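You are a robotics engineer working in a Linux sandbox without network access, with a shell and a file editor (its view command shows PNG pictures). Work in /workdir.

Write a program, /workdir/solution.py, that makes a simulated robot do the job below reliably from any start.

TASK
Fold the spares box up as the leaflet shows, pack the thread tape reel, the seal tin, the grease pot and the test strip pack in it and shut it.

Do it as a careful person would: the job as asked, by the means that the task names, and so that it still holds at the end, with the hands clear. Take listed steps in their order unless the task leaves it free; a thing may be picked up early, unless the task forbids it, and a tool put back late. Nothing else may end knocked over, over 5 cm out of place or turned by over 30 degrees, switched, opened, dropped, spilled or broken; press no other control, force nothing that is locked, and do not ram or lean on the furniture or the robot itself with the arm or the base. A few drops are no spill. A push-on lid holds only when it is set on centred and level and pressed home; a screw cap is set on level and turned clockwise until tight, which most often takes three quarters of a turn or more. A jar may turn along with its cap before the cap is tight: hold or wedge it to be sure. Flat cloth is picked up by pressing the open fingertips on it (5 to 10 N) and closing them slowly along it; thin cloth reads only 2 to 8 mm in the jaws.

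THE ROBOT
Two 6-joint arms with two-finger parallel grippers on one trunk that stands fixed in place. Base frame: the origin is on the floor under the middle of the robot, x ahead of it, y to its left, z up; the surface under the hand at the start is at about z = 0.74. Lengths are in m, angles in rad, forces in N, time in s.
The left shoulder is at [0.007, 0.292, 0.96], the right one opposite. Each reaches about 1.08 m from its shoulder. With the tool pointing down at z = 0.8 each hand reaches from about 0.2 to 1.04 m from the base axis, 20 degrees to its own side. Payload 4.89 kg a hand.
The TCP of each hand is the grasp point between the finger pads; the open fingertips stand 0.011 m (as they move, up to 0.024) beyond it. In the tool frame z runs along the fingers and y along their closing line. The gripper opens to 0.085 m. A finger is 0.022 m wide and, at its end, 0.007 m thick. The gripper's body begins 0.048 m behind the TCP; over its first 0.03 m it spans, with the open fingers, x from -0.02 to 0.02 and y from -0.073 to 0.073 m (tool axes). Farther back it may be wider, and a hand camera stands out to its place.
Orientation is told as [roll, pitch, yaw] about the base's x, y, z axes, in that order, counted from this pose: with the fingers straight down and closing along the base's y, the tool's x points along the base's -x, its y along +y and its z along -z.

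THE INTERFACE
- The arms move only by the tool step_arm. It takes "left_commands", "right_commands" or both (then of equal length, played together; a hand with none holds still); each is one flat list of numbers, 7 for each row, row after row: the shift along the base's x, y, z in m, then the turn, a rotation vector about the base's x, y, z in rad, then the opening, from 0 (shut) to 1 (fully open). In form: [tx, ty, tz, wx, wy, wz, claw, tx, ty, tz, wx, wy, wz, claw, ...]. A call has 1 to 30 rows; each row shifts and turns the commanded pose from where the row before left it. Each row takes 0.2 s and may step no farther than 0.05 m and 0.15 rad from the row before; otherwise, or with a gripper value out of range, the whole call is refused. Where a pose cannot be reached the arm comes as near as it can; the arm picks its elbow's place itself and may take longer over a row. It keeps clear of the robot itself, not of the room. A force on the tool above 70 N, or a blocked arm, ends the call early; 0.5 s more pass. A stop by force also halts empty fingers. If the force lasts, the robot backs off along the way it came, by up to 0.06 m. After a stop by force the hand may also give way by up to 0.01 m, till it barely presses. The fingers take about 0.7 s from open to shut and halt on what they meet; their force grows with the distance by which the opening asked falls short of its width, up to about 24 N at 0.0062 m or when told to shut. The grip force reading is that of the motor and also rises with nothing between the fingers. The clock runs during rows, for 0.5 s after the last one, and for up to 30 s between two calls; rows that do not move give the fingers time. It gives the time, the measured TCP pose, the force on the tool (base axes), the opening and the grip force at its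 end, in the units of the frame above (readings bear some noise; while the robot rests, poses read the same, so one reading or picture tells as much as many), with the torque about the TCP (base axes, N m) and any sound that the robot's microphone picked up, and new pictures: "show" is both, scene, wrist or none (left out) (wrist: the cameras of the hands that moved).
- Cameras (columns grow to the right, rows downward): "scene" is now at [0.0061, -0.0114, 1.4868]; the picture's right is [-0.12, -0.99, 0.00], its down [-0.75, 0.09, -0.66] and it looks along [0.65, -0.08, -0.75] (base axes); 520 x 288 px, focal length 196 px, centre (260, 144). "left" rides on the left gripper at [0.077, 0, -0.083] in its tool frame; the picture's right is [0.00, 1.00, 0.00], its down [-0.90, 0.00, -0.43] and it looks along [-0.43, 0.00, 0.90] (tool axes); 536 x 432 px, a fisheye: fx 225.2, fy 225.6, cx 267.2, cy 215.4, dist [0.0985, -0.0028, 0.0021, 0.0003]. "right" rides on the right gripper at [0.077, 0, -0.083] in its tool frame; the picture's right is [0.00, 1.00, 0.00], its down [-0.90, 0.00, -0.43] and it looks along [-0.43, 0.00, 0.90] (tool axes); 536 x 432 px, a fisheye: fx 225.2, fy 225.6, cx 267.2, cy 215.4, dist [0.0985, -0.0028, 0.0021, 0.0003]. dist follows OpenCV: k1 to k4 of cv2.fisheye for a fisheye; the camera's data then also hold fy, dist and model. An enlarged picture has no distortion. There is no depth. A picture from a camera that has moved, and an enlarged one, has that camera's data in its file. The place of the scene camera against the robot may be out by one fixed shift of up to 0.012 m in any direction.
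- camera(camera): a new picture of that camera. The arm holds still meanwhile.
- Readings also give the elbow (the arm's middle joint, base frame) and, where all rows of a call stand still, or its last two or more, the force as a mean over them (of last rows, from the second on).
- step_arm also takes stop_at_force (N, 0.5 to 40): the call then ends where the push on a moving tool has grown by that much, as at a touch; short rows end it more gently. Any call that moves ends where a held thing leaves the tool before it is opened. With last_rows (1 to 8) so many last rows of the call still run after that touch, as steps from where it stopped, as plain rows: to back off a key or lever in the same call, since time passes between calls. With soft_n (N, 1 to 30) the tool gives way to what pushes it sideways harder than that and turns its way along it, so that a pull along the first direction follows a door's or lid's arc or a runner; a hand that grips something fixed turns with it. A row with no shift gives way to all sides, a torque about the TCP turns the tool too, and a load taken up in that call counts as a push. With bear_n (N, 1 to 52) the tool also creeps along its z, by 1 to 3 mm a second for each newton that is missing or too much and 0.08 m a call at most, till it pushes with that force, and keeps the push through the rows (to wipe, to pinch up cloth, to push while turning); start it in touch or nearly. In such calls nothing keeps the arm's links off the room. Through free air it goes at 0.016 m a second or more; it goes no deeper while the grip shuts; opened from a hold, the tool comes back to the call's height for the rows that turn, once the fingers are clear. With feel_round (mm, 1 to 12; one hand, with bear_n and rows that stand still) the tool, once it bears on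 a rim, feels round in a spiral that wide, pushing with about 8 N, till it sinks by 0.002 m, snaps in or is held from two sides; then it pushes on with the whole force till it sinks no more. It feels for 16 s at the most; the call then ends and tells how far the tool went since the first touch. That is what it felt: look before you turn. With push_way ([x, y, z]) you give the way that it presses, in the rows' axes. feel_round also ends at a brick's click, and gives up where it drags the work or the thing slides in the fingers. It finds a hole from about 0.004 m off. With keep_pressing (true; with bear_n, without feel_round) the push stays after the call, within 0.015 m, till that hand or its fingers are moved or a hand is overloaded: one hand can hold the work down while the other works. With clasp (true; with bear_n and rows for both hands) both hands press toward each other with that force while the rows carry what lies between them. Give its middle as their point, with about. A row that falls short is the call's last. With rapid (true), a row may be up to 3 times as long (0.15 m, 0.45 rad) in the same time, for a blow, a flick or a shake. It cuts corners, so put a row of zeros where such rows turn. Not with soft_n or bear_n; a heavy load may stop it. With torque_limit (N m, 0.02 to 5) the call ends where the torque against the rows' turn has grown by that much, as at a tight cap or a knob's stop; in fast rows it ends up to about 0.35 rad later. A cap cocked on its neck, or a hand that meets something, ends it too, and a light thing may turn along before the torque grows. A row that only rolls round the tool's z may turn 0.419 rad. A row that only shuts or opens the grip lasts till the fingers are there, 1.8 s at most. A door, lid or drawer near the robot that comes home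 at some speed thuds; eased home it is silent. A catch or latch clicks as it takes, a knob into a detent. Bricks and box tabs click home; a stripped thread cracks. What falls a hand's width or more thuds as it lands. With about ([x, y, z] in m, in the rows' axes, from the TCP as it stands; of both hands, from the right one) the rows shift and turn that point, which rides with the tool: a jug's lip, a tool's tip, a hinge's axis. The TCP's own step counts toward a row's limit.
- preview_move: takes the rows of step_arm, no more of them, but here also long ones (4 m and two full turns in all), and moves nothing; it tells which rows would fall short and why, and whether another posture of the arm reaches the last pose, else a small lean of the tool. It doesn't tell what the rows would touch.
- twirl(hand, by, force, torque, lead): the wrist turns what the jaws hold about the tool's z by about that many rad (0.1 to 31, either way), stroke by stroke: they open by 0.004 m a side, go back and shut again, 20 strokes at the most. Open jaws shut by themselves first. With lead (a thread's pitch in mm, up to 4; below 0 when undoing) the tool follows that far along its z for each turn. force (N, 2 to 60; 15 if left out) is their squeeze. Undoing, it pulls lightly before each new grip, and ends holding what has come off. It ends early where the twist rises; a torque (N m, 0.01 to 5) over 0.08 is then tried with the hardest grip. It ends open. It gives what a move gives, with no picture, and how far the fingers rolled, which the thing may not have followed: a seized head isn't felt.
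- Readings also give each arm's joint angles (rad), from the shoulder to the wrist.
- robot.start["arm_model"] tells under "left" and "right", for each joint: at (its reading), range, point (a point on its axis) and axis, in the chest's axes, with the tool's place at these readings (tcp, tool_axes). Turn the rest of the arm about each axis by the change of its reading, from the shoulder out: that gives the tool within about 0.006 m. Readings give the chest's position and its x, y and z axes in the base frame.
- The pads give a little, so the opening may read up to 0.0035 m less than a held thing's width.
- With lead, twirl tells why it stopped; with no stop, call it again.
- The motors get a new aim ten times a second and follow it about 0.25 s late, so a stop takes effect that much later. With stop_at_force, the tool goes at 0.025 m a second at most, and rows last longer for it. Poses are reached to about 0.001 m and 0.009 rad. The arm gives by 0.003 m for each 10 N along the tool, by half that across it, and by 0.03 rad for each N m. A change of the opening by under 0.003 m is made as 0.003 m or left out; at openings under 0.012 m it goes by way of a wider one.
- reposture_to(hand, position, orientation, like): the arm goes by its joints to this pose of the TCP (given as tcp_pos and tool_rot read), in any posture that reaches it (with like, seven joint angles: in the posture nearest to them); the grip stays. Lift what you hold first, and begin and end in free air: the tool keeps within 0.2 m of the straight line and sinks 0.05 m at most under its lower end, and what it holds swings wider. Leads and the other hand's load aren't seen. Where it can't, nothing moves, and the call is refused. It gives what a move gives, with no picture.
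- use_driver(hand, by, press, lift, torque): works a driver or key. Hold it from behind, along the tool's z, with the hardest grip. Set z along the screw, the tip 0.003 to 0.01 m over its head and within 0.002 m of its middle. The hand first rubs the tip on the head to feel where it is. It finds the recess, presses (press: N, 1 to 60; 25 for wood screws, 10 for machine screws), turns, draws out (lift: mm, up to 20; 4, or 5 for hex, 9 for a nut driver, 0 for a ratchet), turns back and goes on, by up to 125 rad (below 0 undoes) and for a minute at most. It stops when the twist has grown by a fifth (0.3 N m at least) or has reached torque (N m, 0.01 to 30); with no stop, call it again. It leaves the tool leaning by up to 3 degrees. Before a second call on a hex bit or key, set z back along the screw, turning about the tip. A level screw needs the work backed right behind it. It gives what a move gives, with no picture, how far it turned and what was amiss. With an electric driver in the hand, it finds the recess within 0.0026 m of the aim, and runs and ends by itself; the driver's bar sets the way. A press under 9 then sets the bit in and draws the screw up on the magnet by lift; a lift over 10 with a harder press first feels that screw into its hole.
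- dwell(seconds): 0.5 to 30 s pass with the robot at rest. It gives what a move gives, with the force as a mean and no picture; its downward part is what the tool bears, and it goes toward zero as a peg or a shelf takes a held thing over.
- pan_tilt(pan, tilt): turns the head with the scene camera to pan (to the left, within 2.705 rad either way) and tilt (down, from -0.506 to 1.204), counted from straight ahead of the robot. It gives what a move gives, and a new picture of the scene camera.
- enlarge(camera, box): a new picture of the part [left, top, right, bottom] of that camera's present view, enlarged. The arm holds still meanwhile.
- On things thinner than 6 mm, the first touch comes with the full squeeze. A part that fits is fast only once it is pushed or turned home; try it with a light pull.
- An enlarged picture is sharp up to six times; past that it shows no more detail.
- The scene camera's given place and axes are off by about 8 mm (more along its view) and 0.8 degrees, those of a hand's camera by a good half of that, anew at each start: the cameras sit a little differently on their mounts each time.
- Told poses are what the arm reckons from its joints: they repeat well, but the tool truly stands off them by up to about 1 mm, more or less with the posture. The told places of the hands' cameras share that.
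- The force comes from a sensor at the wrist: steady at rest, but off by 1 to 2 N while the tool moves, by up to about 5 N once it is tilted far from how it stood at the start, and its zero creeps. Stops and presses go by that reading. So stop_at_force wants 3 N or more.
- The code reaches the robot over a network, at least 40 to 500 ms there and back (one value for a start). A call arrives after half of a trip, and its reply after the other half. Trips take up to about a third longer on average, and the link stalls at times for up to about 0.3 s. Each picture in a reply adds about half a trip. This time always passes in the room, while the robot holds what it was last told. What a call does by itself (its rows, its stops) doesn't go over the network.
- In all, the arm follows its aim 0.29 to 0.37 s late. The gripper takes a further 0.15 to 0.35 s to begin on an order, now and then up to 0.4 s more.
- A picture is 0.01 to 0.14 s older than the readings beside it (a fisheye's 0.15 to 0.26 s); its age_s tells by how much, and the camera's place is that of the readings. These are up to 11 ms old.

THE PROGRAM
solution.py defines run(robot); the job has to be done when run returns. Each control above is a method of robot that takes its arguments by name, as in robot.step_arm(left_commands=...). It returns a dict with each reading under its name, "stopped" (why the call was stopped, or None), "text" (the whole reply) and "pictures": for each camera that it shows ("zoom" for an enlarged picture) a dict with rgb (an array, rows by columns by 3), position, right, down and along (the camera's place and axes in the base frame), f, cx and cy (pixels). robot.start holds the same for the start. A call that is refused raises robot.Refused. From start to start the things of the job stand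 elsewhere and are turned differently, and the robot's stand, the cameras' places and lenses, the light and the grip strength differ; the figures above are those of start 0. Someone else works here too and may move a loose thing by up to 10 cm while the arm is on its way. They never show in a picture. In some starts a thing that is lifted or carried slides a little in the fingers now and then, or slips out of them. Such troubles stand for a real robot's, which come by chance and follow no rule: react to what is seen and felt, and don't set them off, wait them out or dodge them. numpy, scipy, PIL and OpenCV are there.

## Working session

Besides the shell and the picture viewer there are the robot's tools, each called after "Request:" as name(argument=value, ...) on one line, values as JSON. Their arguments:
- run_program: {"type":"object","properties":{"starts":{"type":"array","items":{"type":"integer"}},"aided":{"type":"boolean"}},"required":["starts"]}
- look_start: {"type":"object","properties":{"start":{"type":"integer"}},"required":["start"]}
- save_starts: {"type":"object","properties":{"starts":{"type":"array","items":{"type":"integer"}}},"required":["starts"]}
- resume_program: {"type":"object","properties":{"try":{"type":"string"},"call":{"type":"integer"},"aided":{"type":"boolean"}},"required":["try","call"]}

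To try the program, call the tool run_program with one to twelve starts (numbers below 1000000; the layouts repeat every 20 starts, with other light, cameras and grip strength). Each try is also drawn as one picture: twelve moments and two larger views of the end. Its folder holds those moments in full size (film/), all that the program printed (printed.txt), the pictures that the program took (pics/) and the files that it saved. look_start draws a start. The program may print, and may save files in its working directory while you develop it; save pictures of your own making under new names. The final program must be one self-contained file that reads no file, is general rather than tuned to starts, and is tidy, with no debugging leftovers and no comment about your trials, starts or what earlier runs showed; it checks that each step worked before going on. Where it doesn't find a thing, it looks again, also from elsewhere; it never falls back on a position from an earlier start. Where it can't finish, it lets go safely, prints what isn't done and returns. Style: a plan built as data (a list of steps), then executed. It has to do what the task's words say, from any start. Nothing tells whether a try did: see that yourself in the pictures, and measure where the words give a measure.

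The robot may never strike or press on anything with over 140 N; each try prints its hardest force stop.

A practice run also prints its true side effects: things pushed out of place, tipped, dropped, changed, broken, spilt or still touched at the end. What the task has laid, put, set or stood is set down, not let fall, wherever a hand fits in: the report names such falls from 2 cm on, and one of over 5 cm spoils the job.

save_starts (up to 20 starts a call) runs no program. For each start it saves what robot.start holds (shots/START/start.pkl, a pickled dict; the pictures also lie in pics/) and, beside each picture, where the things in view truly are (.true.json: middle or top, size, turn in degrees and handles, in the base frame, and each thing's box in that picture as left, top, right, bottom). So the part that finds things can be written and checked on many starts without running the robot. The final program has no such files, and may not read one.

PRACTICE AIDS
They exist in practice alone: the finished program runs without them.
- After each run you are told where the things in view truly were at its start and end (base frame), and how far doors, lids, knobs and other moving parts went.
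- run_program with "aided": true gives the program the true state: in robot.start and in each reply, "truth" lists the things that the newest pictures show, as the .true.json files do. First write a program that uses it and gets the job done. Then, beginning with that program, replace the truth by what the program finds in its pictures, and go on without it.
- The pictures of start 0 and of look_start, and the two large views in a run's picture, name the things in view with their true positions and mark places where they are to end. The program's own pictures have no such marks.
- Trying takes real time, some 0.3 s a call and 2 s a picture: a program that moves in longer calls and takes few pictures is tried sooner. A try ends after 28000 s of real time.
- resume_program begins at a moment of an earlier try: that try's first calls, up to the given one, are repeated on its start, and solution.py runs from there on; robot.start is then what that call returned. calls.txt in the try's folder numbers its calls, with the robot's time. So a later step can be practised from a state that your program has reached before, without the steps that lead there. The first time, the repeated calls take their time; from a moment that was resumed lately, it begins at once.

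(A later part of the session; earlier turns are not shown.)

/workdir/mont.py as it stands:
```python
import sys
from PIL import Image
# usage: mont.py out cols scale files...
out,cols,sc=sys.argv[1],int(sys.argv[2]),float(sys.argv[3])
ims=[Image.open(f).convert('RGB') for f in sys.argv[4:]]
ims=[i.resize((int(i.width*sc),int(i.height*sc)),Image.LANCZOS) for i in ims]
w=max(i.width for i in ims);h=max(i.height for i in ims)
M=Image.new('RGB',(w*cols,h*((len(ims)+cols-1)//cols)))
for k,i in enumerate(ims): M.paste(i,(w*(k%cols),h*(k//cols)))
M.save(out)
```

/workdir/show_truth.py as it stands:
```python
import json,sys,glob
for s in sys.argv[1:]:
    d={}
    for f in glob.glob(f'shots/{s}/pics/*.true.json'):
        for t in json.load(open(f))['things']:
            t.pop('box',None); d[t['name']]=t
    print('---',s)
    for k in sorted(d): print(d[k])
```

View /workdir/v/a.png

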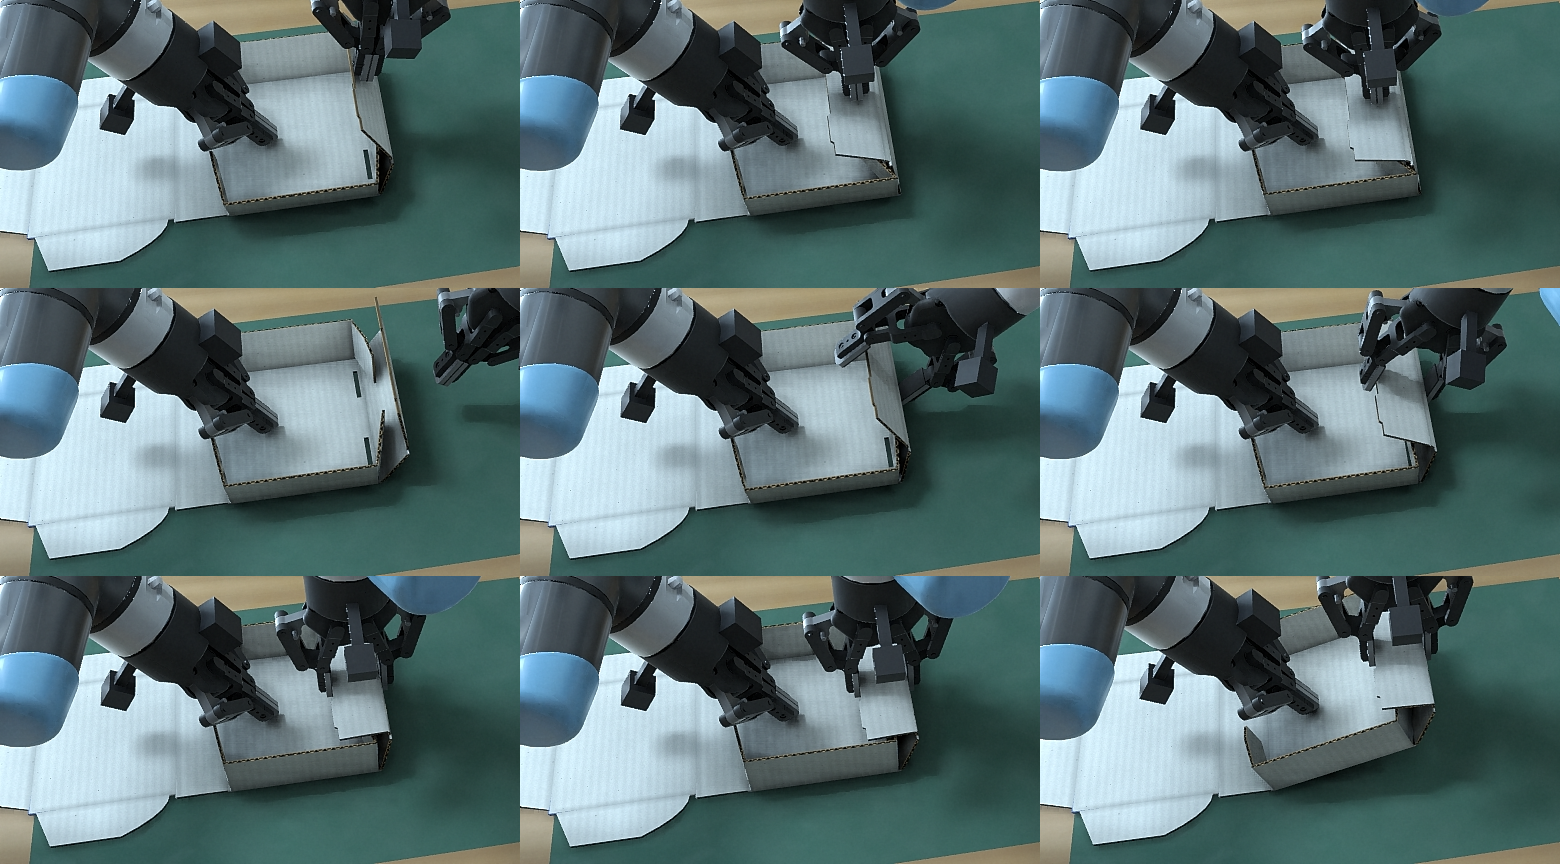

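```bash
cd /workdir && ls -la && cat mk.sh last.sh && cat xlib.py
```

```text
total 100
drwxr-xr-x  8 agent agent 4096 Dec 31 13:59 .
drwxr-xr-x 22 root  root  4096 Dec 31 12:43 ..
drwxr-xr-x  2 agent agent 4096 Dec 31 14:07 __pycache__
-rw-r--r--  1 agent agent  929 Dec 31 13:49 e1.py
-rw-r--r--  1 agent agent  996 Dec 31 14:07 e2.py
-rw-r--r--  1 agent agent 1291 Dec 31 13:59 e3.py
-rw-r--r--  1 agent agent 1190 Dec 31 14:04 e_front.py
-rw-r--r--  1 agent agent  929 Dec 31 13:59 e_sides.py
-rwxr-xr-x  1 agent agent  201 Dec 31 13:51 last.sh
-rwxr-xr-x  1 agent agent   76 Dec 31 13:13 mk.sh
-rw-r--r--  1 agent agent  457 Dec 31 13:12 mont.py
-rw-r--r--  1 agent agent 2818 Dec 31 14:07 p1.py
drwxr-xr-x  2 agent agent 4096 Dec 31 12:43 pics
drwxr-xr-x 17 agent agent 4096 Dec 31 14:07 runs
drwxr-xr-x 22 agent agent 4096 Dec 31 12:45 shots
-rw-r--r--  1 agent agent  256 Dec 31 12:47 show_truth.py
-rw-r--r--  1 agent agent 8359 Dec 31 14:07 solution.py
drwxr-xr-x  3 agent agent 4096 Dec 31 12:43 start0
drwxr-xr-x  2 agent agent 4096 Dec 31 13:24 v
-rw-r--r--  1 agent agent  996 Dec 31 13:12 vis.py
-rw-r--r--  1 agent agent 4545 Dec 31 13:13 xlib.py
#!/bin/sh
cat xlib.py "$@" > solution.py; python3 -m py_compile solution.py
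#!/bin/sh
# montage of pictures of the newest run: last.sh cols scale [glob] [sed range]
R=$(ls -d runs/* | tail -1); python3 mont.py v/a.png $1 $2 $(ls $R/pics/*${3:-zoom}.png | sed -n "${4:-1,\$}p")
import numpy as np, cv2
from scipy.spatial.transform import Rotation as Rot
from PIL import Image
R0=np.diag([-1.,1.,-1.])
rad=np.radians
def rz(a): return Rot.from_rotvec([0,0,rad(a)]).as_matrix()
def rx(a): return Rot.from_rotvec([rad(a),0,0]).as_matrix()
def ry(a): return Rot.from_rotvec([0,rad(a),0]).as_matrix()
TIP=0.024
SHORT={'left side':'LS','right side':'RS','left front ear':'LFE','right front ear':'RFE','left back ear':'LBE','right back ear':'RBE','front wall':'FW','wall top':'WT','inner wall':'IW','back wall':'BW','lid':'LID','left lid wing':'LW','right lid wing':'RW','lid flap':'FL'}
class X:
    """experiment rig: poses are given for the shut fingertip centre, in the box frame, mm"""
    def __init__(s,robot):
        s.rb=robot; s.r=robot.start; s.p={}; s.R={}; s.g={}
        for h in ('left','right'): s.sync(h); s.g[h]=min(1,s.r[h+'_opening']/0.085) if s.r[h+'_opening']>0.004 else 0
        s.o=np.array([0.6,0,0.74]); s.B=np.eye(3); s.things={}
    def sync(s,h):
        s.p[h],s.R[h]=s.meas(h)
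    def meas(s,h):
        return np.array(s.r[h+'_tcp_pos']),Rot.from_euler('xyz',s.r[h+'_tool_rot']).as_matrix()@R0
    def frame(s,x,y,yaw): s.o=np.array([x,y,0.74]); s.B=rz(yaw); s.yaw=yaw
    def true_frame(s):
        T={t['name']:t for t in s.r['truth']}
        b=T['spares box']; s.frame(b['centre'][0],b['centre'][1],b['yaw'])
    def W(s,p,R,g=0):
        Rw=s.B@R@R0
        return s.o+s.B@np.array(p,float)/1000-Rw[:,2]*TIP,Rw,g
    def tip(s,h,cmd=False):
        p,R=(s.p[h],s.R[h]) if cmd else s.meas(h)
        return s.B.T@(p+R[:,2]*TIP-s.o)*1000
    def ori(s,h): return s.B.T@s.R[h]@R0
    def go(s,left=None,right=None,v=200,w=40,hold=0,**kw):
        P={h:[s.W(*q) for q in path] for h,path in (('left',left),('right',right)) if path}
        n=max(len(q) for q in P.values()); rows={h:[] for h in P}
        cur={h:(s.p[h],s.R[h],s.g[h]) for h in P}
        for i in range(n):
            tg={h:P[h][min(i,len(P[h])-1)] for h in P}
            rv={h:Rot.from_matrix(tg[h][1]@cur[h][1].T).as_rotvec() for h in P}
            k=max(1,*[int(np.ceil(max(np.linalg.norm(tg[h][0]-cur[h][0])/(v*0.0002),np.linalg.norm(rv[h])/(rad(w)*0.2))-1e-6)) for h in P])
            for h in P:
                p0,Ra,g0=cur[h]; t0=p0+Ra[:,2]*TIP; t1=tg[h][0]+tg[h][1][:,2]*TIP; last=p0
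                for j in range(1,k+1):
                    Rj=Rot.from_rotvec(rv[h]*j/k).as_matrix()@Ra
                    pj=t0+(t1-t0)*j/k-Rj[:,2]*TIP
                    rows[h].append([*(pj-last),*(rv[h]/k),tg[h][2]]); last=pj
            cur=tg
        for h in P: rows[h]+=[[0]*6+[cur[h][2]]]*hold
        m=len(next(iter(rows.values())))
        for a in range(0,m,30):
            s.r=s.rb.step_arm(**{h+'_commands':[float(x) for r in rows[h][a:a+30] for x in r] for h in P},**kw)
            s.extra()
            if s.r['stopped']: break
        for h in P:
            s.p[h],s.R[h],s.g[h]=cur[h]
            if s.r['stopped'] or 'bear_n' in kw or 'soft_n' in kw: s.sync(h)
        return s.r['stopped']
    def extra(s):
        for l in s.r['text'].split('\n'):
            if not l.startswith(('t:','left_','right_','chest','head','left joints','right joints')): print('   |',l[:200])
    def st(s,tag='',pic=None,hands=('left','right')):
        if pic:
            for c in pic.split(','):
                r=s.zoom() if c=='z' else s.rb.camera(camera=c)
                s.r['truth']=r.get('truth',[])+([] if c==pic.split(',')[0] else s.r['truth'])
        o=f"{tag} t{s.r['t']:.0f}"
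        for h in hands:
            o+=f" {h[0].upper()}{np.round(s.tip(h),1).tolist()} F{np.round(s.B.T@s.r[h+'_contact_force'],1).tolist()}".replace(', ',',')
        T={t['name']:t for t in s.r.get('truth',[])}; s.things.update(T)
        for k,n in SHORT.items():
            t=T.get('spares box '+k)
            if t and abs(t['now'])>0.4: o+=f" {n}={t['now']:.0f}"
        if 'spares box' in T:
            b=T['spares box']; o+=f" box{np.round(s.B.T@(np.array(b['centre'])-s.o)*1000).astype(int).tolist()} {b['yaw']-s.yaw:.0f} tilt{b['tilt']}".replace(', ',',')
        print(o)
    def zoom(s,c=(0,30,20),half=0.25):
        cam=s.scene=getattr(s,'scene',None) or s.rb.start['pictures'].get('scene') or s.rb.camera(camera='scene')['pictures']['scene']
        d=s.o+s.B@np.array(c)/1000-cam['position']; z=d@cam['along']
        u=cam['cx']+cam['f']*(d@cam['right'])/z; v=cam['cy']+cam['f']*(d@cam['down'])/z; a=cam['f']*half/z
        return s.rb.enlarge(camera='scene',box=[int(u-a),int(v-a*.55),int(u+a),int(v+a*.55)])
```

```bash
cd /workdir && cat p1.py && echo ------- && cat e_sides.py && echo ------ && cat e_front.py && echo ----- && cat e2.py && cat vis.py && cat mont.py
```

```text
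def lean(az,t): return Rot.from_rotvec(rad(t)*np.array([-np.sin(rad(az)),np.cos(rad(az)),0])).as_matrix()
c=lambda a:np.cos(rad(a)); s=lambda a:np.sin(rad(a)); Z=np.array([0,0,1.])
def F(x,h): return x.B.T@np.array(x.r[h+'_contact_force'])
def mk_at(H,az,spin):
    e=np.array([c(az),s(az),0]); H=np.array([*H,0])
    def at(d,z,t=0,extra=np.eye(3)):
        R=extra@lean(az,t); return (H+e*d+Z*z+R@e*7,R@rz(spin),0)
    return at,e
def pry(x,h,H,az,w,spin,push=10,top=42):
    at,e=mk_at(H,az,spin); go=lambda p,**k:x.go(**{h:p},**k)
    go([at(w+8,70),at(w+8,8)],hold=2); f0=F(x,h)
    go([at(w+8,-2.5)],v=25,hold=1); z0=x.tip(h)[2]; fz=(F(x,h)-f0)[2]
    r=w-push*0.65; log=[]
    for k in range(3):
        go([at(w+8,z0)]*(k==0)+[at(r,z0)],v=30,hold=1); f=(F(x,h)-f0)@e; edge=(x.tip(h)-at(0,0)[0])@e; log.append((round(float(r),1),round(float(f),1),round(float(x.tip(h)[2]-z0),1)))
        if edge-r>push*0.38: break
        r=edge-push*0.6
    go([at(r*c(a)+2*s(a),z0+1.8+r*s(a)-2*c(a)) for a in np.arange(7,top+1,7)],v=30,hold=2)
    x.st(f'pry z0={z0:.1f} fz={fz:.1f} {log} edge={edge:.1f} f={(F(x,h)-f0)@e:.1f}',hands=())
    return at,r,z0,edge
def fold(x,h,H,az,w,spin,end,ease=np.eye(3),push=10):
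    at,r,z0,edge=pry(x,h,H,az,w,spin,push); go=lambda p,**k:x.go(**{h:p},**k)
    back=[at(w+5,r*s(35)),at(w+5,z0+1.5,8)]
    k=w*0.23
    up=[at(w-6,z0+1.5,8)]*2+[at((w-5)*c(a)+1.5*s(a),1.5+w*s(a)-k,8) for a in (20,30,40,50,60,70,80)]
    over=[at((w-k)*c(a)+1.5*s(a),1.5+(w-k)*s(a)-1.5*c(a),8,ease) for a in np.linspace(90,end,6)]
    go(back+up+over,v=60); x.st('over','z',(h,))
    go(over[::-2]+[at(w*.6,w*.75,8,ease),at(w*.6,70,8)],v=120); x.st('rel',None,())
def ear_path(sx,sy,side,spin,end,r=40,z=9,ease=np.eye(3)):
    up=np.array([sx*c(side),0,s(side)]); inw=np.array([-sx*s(side),0,c(side)]); al=np.array([0,sy,0.])
    H=np.array([sx*81.5,sy*68,1.5])+up*6; R=ease@rz(spin)
    def at(a,dz=0):
        d=al*c(a)+inw*s(a); n=al*s(a)-inw*c(a)
        p=H+d*r+n*(1.5+11*abs(n@R[:,0])+7*abs(n@R[:,1])); p[2]=z+dz; return (p,R,0)
    p0=at(0)[0]+[sx*22,0,0]; b=0.62*(end-13)-22
    return [(p0+[0,0,65],R,0),(p0,R,0)],[at(a) for a in np.linspace(0,end,10)],[at(a) for a in np.linspace(end,b,5)[1:]]+[at(b,65)]
def short(o): return (57.0-np.sqrt(57.15**2-(o/2-5.1)**2))*13/13.8
def jaw(d,z,o):
    # inner finger's inner face at d outside the front crease, tips at z, opening o
    return ((0,-71.5-d-o/2,z-short(o)),np.eye(3),o/85)
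def jaws(O,I):
    O=np.array(O,float); I=np.array(I,float); o=np.linalg.norm(I-O); t=np.degrees(np.arctan2(I[1]-O[1],O[0]-I[0])); R=lean(-90,t); m=(O+I)/2
    return (np.array([0,-71.5-m[0],m[1]])-R@Z*short(o),R,o/85)
def chain(fw,curl,rho):
    u=lambda a:np.array([c(a),s(a)])
    return np.array([0,1.5])+47*u(fw)+6.8*u(fw+curl*.55)+rho*u(fw+curl)+1.5*u(fw+curl-90)
-------
def run(robot):
    x=X(robot); x.true_frame()
    RH=lean(-90,32)@rz(90); LH=lean(90,32)@rz(-90)
    x.go(left=[((-142,10,120),rz(-90),0)],right=[((0,-150,150),RH,0)])
    x.go(left=[((-142,10,15),rz(-90),0)],right=[((0,-25,20),RH,0)])
    x.go(right=[((0,-25,-2),RH,0)],v=30)
    for sx in (-1,1):
        fold(x,'left',(sx*81.5,10),90-90*sx,47,-90,148,ease=lean(90,8))
    for sx in (1,-1):
        a,b,d=ear_path(sx,1,80,-90,160,r=36,ease=lean(90,8))
        x.go(left=a); x.go(left=b,v=70); x.st('ear',None,()); x.go(left=d,v=120); x.st('rel','z',())
    x.go(left=[((0,60,75),LH,0),((0,25,20),LH,0)]); x.go(left=[((0,25,-2),LH,0)],v=30); x.st('hold')
    x.go(right=[((0,-25,20),RH,0),((0,-70,75),RH,0),((0,-110,80),lean(-90,8)@rz(90),0)])
    for sx in (1,-1):
        a,b,d=ear_path(sx,-1,80,90,135,ease=lean(-90,8))
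        x.go(right=a); x.go(right=b,v=70); x.st('ear',None,()); x.go(right=d,v=120); x.st('rel','z',())
------
def run(robot):
    x=X(robot); x.frame(0.629,0.001,0); h='right'; go=lambda p,**k:x.go(right=p,**k); H=(h,)
    at,r,z0,edge=pry(x,h,(0,-120),-90,49.5,0,push=10,top=49)
    go([at(r*c(49)+12,r*s(49)+6),at(62,25),at(58,z0+2,12)],v=80); x.st('rel',None,H)
    at,e=mk_at((0,-71.5),-90,0)
    go([at(91,3,12)]*2+[at(89*c(a),1.5+89*s(a)-5,12) for a in (12,20,30)],v=50); x.st('30','z',H)
    if x.things['spares box front wall']['now']<5: return
    go([at(89*c(a),1.5+89*s(a)-5,12) for a in (40,50,60)],v=50); x.st('60',None,H)
    go([at(82*c(a),1.5+82*s(a),12) for a in (70,80,90,97)],v=60); x.st('90','z',H)
    if x.things['spares box front wall']['now']<50: return
    go([at(30,78,12),at(70,60,12),jaw(85,62,60)],v=100,hold=4); x.st('rel',None,H)
    go([jaw(60,66,60),jaw(35,78,60),jaw(8,84,60),jaw(-10,80,60)],v=60); x.st('push','z',H)
    for q in ((-24,68,60),(-32,51,60),(-32,38,60),(-32,36,46),(-31,34,32),(-30,26,31),(-20,18,21),(-14,16,15),(-8.5,15,10)):
        go([jaw(*q)],v=40,hold=2); x.st(str(q),'z' if q[1] in(51,34,18,15) else None,H); print('      ',x.r['right_opening'],x.r['right_grip_force'])
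    go([jaw(-16,15,25)],hold=3); go([jaw(-16,80,25)]); x.st('end','z',H)
-----
def run(robot):
    x=X(robot); x.frame(0.630,0.003,0); h='right'; go=lambda p,**k:x.go(right=p,**k); H=(h,)
    at,e=mk_at((0,-71.5),-90,0)
    for fw,curl,t in ((78,65,8),(80,85,3),(80,100,0),(80,120,0),(80,135,0),(80,148,0)):
        p=chain(fw,curl,38) if fw+curl<=180 else chain(fw,curl,24)-[14,0]
        go([at(*p,t)],v=40); x.st(f'{fw},{curl}','z' if curl in(100,148) else None,H)
    go([at(-25,55),at(-5,75),at(20,75,10),at(65,50,35)],v=60); x.st('rel','z',H)
    I=np.array([-75*c(50),75*s(50)])
    go([jaws((75,26),I+(75,26))],hold=3)
    go([jaws(O,I+O) for O in ((30,27),(6,34))],v=50); x.st('raised','z',H)
    for O,I in (((6,32),(-34,72)),((5,29),(-37,52)),((4,26),(-33,34)),((3,24),(-25,24)),((2,23),(-16,21)),((1.5,22),(-11.5,21)),((1.5,21),(-8,21))):
        go([jaws(O,I)],v=30,hold=2); x.st(str(I),'z' if I[0] in(-37,-25,-8) else None,H); print('      ',x.r['right_opening'],x.r['right_grip_force'])
    go([jaw(-16,21,25)],hold=3); go([jaw(-16,80,25)]); x.st('end','z',H)
import numpy as np, json, cv2
from PIL import Image
def load(p):
    c=json.load(open(p+'.json')); c={k:(np.array(v) if isinstance(v,list) else v) for k,v in c.items()}
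    c['rgb']=np.array(Image.open(p+'.png').convert('RGB')); return c
def project(c,P):
    d=np.asarray(P,float)-c['position']
    x,y,z=d@c['right'],d@c['down'],d@c['along']
    if c.get('model')=='fisheye':
        r=np.hypot(x,y)+1e-12; th=np.arctan2(r,z); k=c['dist']
        td=th*(1+k[0]*th**2+k[1]*th**4+k[2]*th**6+k[3]*th**8)
        return np.stack([c['cx']+c['f']*td*x/r,c['cy']+c.get('fy',c['f'])*td*y/r],-1)
    return np.stack([c['cx']+c['f']*x/z,c['cy']+c.get('fy',c['f'])*y/z],-1)
def ortho(c,o,yaw,xr,yr,res,z):
    xs=np.arange(xr[0],xr[1],res); ys=np.arange(yr[1],yr[0],-res)
    X,Y=np.meshgrid(xs,ys); cs,sn=np.cos(yaw),np.sin(yaw)
    P=np.stack([o[0]+cs*X-sn*Y,o[1]+sn*X+cs*Y,np.full_like(X,z)],-1)
    uv=project(c,P).astype(np.float32)
    return cv2.remap(c['rgb'],uv[...,0],uv[...,1],cv2.INTER_CUBIC)
import sys
from PIL import Image
# usage: mont.py out cols scale files...
out,cols,sc=sys.argv[1],int(sys.argv[2]),float(sys.argv[3])
ims=[Image.open(f).convert('RGB') for f in sys.argv[4:]]
ims=[i.resize((int(i.width*sc),int(i.height*sc)),Image.LANCZOS) for i in ims]
w=max(i.width for i in ims);h=max(i.height for i in ims)
M=Image.new('RGB',(w*cols,h*((len(ims)+cols-1)//cols)))
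for k,i in enumerate(ims): M.paste(i,(w*(k%cols),h*(k//cols)))
M.save(out)
```

```bash
cd /workdir && ls v runs runs/016* && cat runs/016*/printed.txt | head -50 && python3 show_truth.py 9 | head -60
```

```text
runs:
002_start10
003_start10
004_start2
005_start2
006_start2
007_start2
008_start2
009_start9
010_start9
011_start9
012_start9
013_start9
014_start9
015_start9
016_start9

runs/016_start9:
calls.txt
film
film.png
pics
printed.txt
solution.py

v:
a.png
l0.png
leaf.png
ortho.png
scenes0.png
scenes1.png
78,65 t108 R[-0.3,-55.4,76.7] F[-0.9,-2.4,3.7] LS=66 RS=66 LFE=97 RFE=97 LBE=81 RBE=82 FW=88 WT=27 IW=16 box[0,1,1] 0 tilt0
80,85 t110 R[0.5,-46.4,66.2] F[-1.1,-1.4,6.6] LS=68 RS=69 LFE=115 RFE=114 LBE=81 RBE=82 FW=98 WT=31 IW=18 box[0,0,1] 0 tilt0
80,100 t111 R[0.6,-42.4,60.0] F[-2.2,0.5,15.3] LS=72 RS=72 LFE=124 RFE=124 LBE=81 RBE=82 FW=98 WT=44 IW=21 box[0,0,1] 0 tilt0
80,120 t114 R[0.6,-41.5,57.1] F[-3.8,1.6,29.1] LS=74 RS=74 LFE=128 RFE=128 LBE=81 RBE=82 FW=98 WT=48 IW=21 box[0,0,1] 0 tilt0
80,135 t115 R[0.7,-41.3,56.0] F[-6.7,6.8,38.5] LS=75 RS=75 LFE=130 RFE=130 LBE=81 RBE=82 FW=98 WT=51 IW=21 box[0,0,1] 0 tilt0
80,148 t116 R[0.6,-41.6,55.0] F[-8.3,10.9,46.9] LS=77 RS=77 LFE=132 RFE=132 LBE=81 RBE=82 FW=97 WT=55 IW=20 box[0,0,1] 0 tilt0
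rel t120 R[0.3,-142.5,45.8] F[-1.0,-0.7,2.4] LS=73 RS=74 LFE=76 RFE=77 LBE=81 RBE=82 FW=55 WT=34 IW=9 box[1,0,1] 0 tilt0
raised t126 R[0.4,-46.9,55.9] F[0.0,-1.3,1.3] LS=68 RS=70 LFE=85 RFE=85 LBE=81 RBE=82 FW=78 WT=34 IW=9 box[1,0,1] 0 tilt0
(-34, 72) t128 R[0.2,-55.9,49.8] F[-1.6,-2.8,5.7] LS=68 RS=70 LFE=85 RFE=84 LBE=81 RBE=82 FW=75 WT=46 IW=12 box[1,0,1] 0 tilt0
       0.0597 6.9
(-37, 52) t131 R[0.4,-56.8,40.6] F[-3.0,-6.8,11.3] LS=71 RS=72 LFE=94 RFE=93 LBE=81 RBE=82 FW=71 WT=60 IW=23 box[1,0,1] 0 tilt0
       0.0548 18.2
(-33, 34) t134 R[0.2,-57.0,33.7] F[-1.7,-2.4,12.4] LS=77 RS=78 LFE=103 RFE=101 LBE=81 RBE=82 FW=75 WT=30 IW=70 box[1,0,1] 0 tilt0
       0.0491 24.7
(-25, 24) t136 R[0.5,-60.1,29.4] F[-1.1,-0.8,12.0] LS=86 RS=85 LFE=102 RFE=100 LBE=81 RBE=82 FW=77 WT=22 IW=89 box[1,0,1] 0 tilt0
       0.0467 24.3
(-16, 21) t139 R[0.5,-65.6,26.0] F[-0.9,-4.0,10.5] LS=89 RS=88 LFE=90 RFE=88 LBE=81 RBE=82 FW=74 WT=25 IW=97 box[1,0,1] 0 tilt0
       0.0459 28.0
(-11.5, 21) t140 R[0.6,-65.8,26.1] F[-1.1,0.2,12.1] LS=88 RS=88 LFE=88 RFE=88 LBE=81 RBE=82 FW=73 WT=24 IW=97 box[1,0,1] 0 tilt0
       0.0459 27.6
(-8, 21) t142 R[0.7,-66.8,26.9] F[0.3,0.9,13.4] LS=88 RS=88 LFE=88 RFE=88 LBE=81 RBE=82 FW=69 WT=23 IW=97 box[1,0,1] 0 tilt0
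       0.0459 28.0
end t146 R[-0.2,-64.9,71.9] F[4.5,8.1,-15.9] LS=84 RS=84 LFE=82 RFE=82 LBE=81 RBE=82 FW=52 WT=20 IW=94 BW=17 box[0,-1,22] 0 tilt17
--- 9
{'name': 'grease pot', 'centre': [0.577, -0.445, 0.753], 'size': [0.04, 0.04, 0.019], 'yaw': 63.0, 'tilt': 0, 'foot_top_z': [0.744, 0.763]}
{'name': 'seal tin', 'centre': [0.709, -0.404, 0.753], 'size': [0.046, 0.046, 0.018], 'yaw': 63.0, 'tilt': 0, 'foot_top_z': [0.744, 0.762]}
{'name': 'spares box', 'centre': [0.627, 0.001, 0.741], 'size': [0.163, 0.143, 0.003], 'yaw': 0.0, 'tilt': 0, 'foot_top_z': [0.74, 0.743]}
{'name': 'spares box back wall', 'centre': [0.628, 0.096, 0.741], 'moves': 'turns', 'axis': [1.0, 0.0, 0.0], 'pivot': [0.627, 0.072, 0.741], 'now': -0.0, 'shut_open': [90.0, 0.0]}
{'name': 'spares box front wall', 'centre': [0.627, -0.095, 0.741], 'moves': 'turns', 'axis': [-1.0, 0.0, 0.0], 'pivot': [0.627, -0.071, 0.741], 'now': -0.0, 'shut_open': [90.0, 0.0]}
{'name': 'spares box inner wall', 'centre': [0.626, -0.148, 0.741], 'handles': [[0.626, -0.163, 0.741]], 'moves': 'turns', 'axis': [-1.0, 0.0, 0.0], 'pivot': [0.627, -0.125, 0.741], 'now': 0.0, 'shut_open': [90.0, 0.0]}
{'name': 'spares box inside', 'top': [0.627, 0.002, 0.743], 'size': [0.136, 0.106], 'yaw': 0.0}
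{'name': 'spares box left back ear', 'centre': [0.523, 0.096, 0.741], 'handles': [[0.532, 0.116, 0.741]], 'moves': 'turns', 'axis': [1.0, 0.0, 0.0], 'pivot': [0.522, 0.069, 0.741], 'now': 0.0, 'shut_open': [90.0, 0.0]}
{'name': 'spares box left front ear', 'centre': [0.522, -0.096, 0.741], 'handles': [[0.531, -0.119, 0.741]], 'moves': 'turns', 'axis': [-1.0, 0.0, 0.0], 'pivot': [0.521, -0.067, 0.741], 'now': -0.0, 'shut_open': [90.0, 0.0]}
{'name': 'spares box left lid wing', 'centre': [0.533, 0.189, 0.741], 'handles': [[0.52, 0.2, 0.741]], 'moves': 'turns', 'axis': [0.0, 1.0, 0.0], 'pivot': [0.551, 0.186, 0.741], 'now': 0.0, 'shut_open': [90.0, 0.0]}
{'name': 'spares box left side', 'centre': [0.522, 0.001, 0.741], 'moves': 'turns', 'axis': [0.0, 1.0, 0.0], 'pivot': [0.546, 0.001, 0.741], 'now': -0.0, 'shut_open': [90.0, 0.0]}
{'name': 'spares box right front ear', 'centre': [0.732, -0.097, 0.741], 'handles': [[0.727, -0.12, 0.741]], 'moves': 'turns', 'axis': [-1.0, 0.0, 0.0], 'pivot': [0.733, -0.068, 0.741], 'now': -0.0, 'shut_open': [90.0, 0.0]}
{'name': 'spares box right side', 'centre': [0.732, 0.0, 0.741], 'moves': 'turns', 'axis': [0.0, -1.0, 0.0], 'pivot': [0.709, 0.0, 0.741], 'now': -0.0, 'shut_open': [90.0, 0.0]}
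{'name': 'spares box wall top', 'centre': [0.627, -0.121, 0.741], 'moves': 'turns', 'axis': [-1.0, 0.0, 0.0], 'pivot': [0.627, -0.118, 0.741], 'now': -0.0, 'shut_open': [90.0, 0.0]}
{'name': 'test strip pack', 'centre': [0.615, -0.357, 0.752], 'size': [0.036, 0.07, 0.017], 'yaw': 63.0, 'tilt': 0, 'foot_top_z': [0.744, 0.761]}
{'name': 'thread tape reel', 'centre': [0.667, -0.489, 0.752], 'size': [0.052, 0.052, 0.017], 'yaw': 63.0, 'tilt': 0, 'foot_top_z': [0.744, 0.761]}
```

```bash
cd /workdir && ./last.sh 3 0.7 && echo ok
```

```text
ok
```

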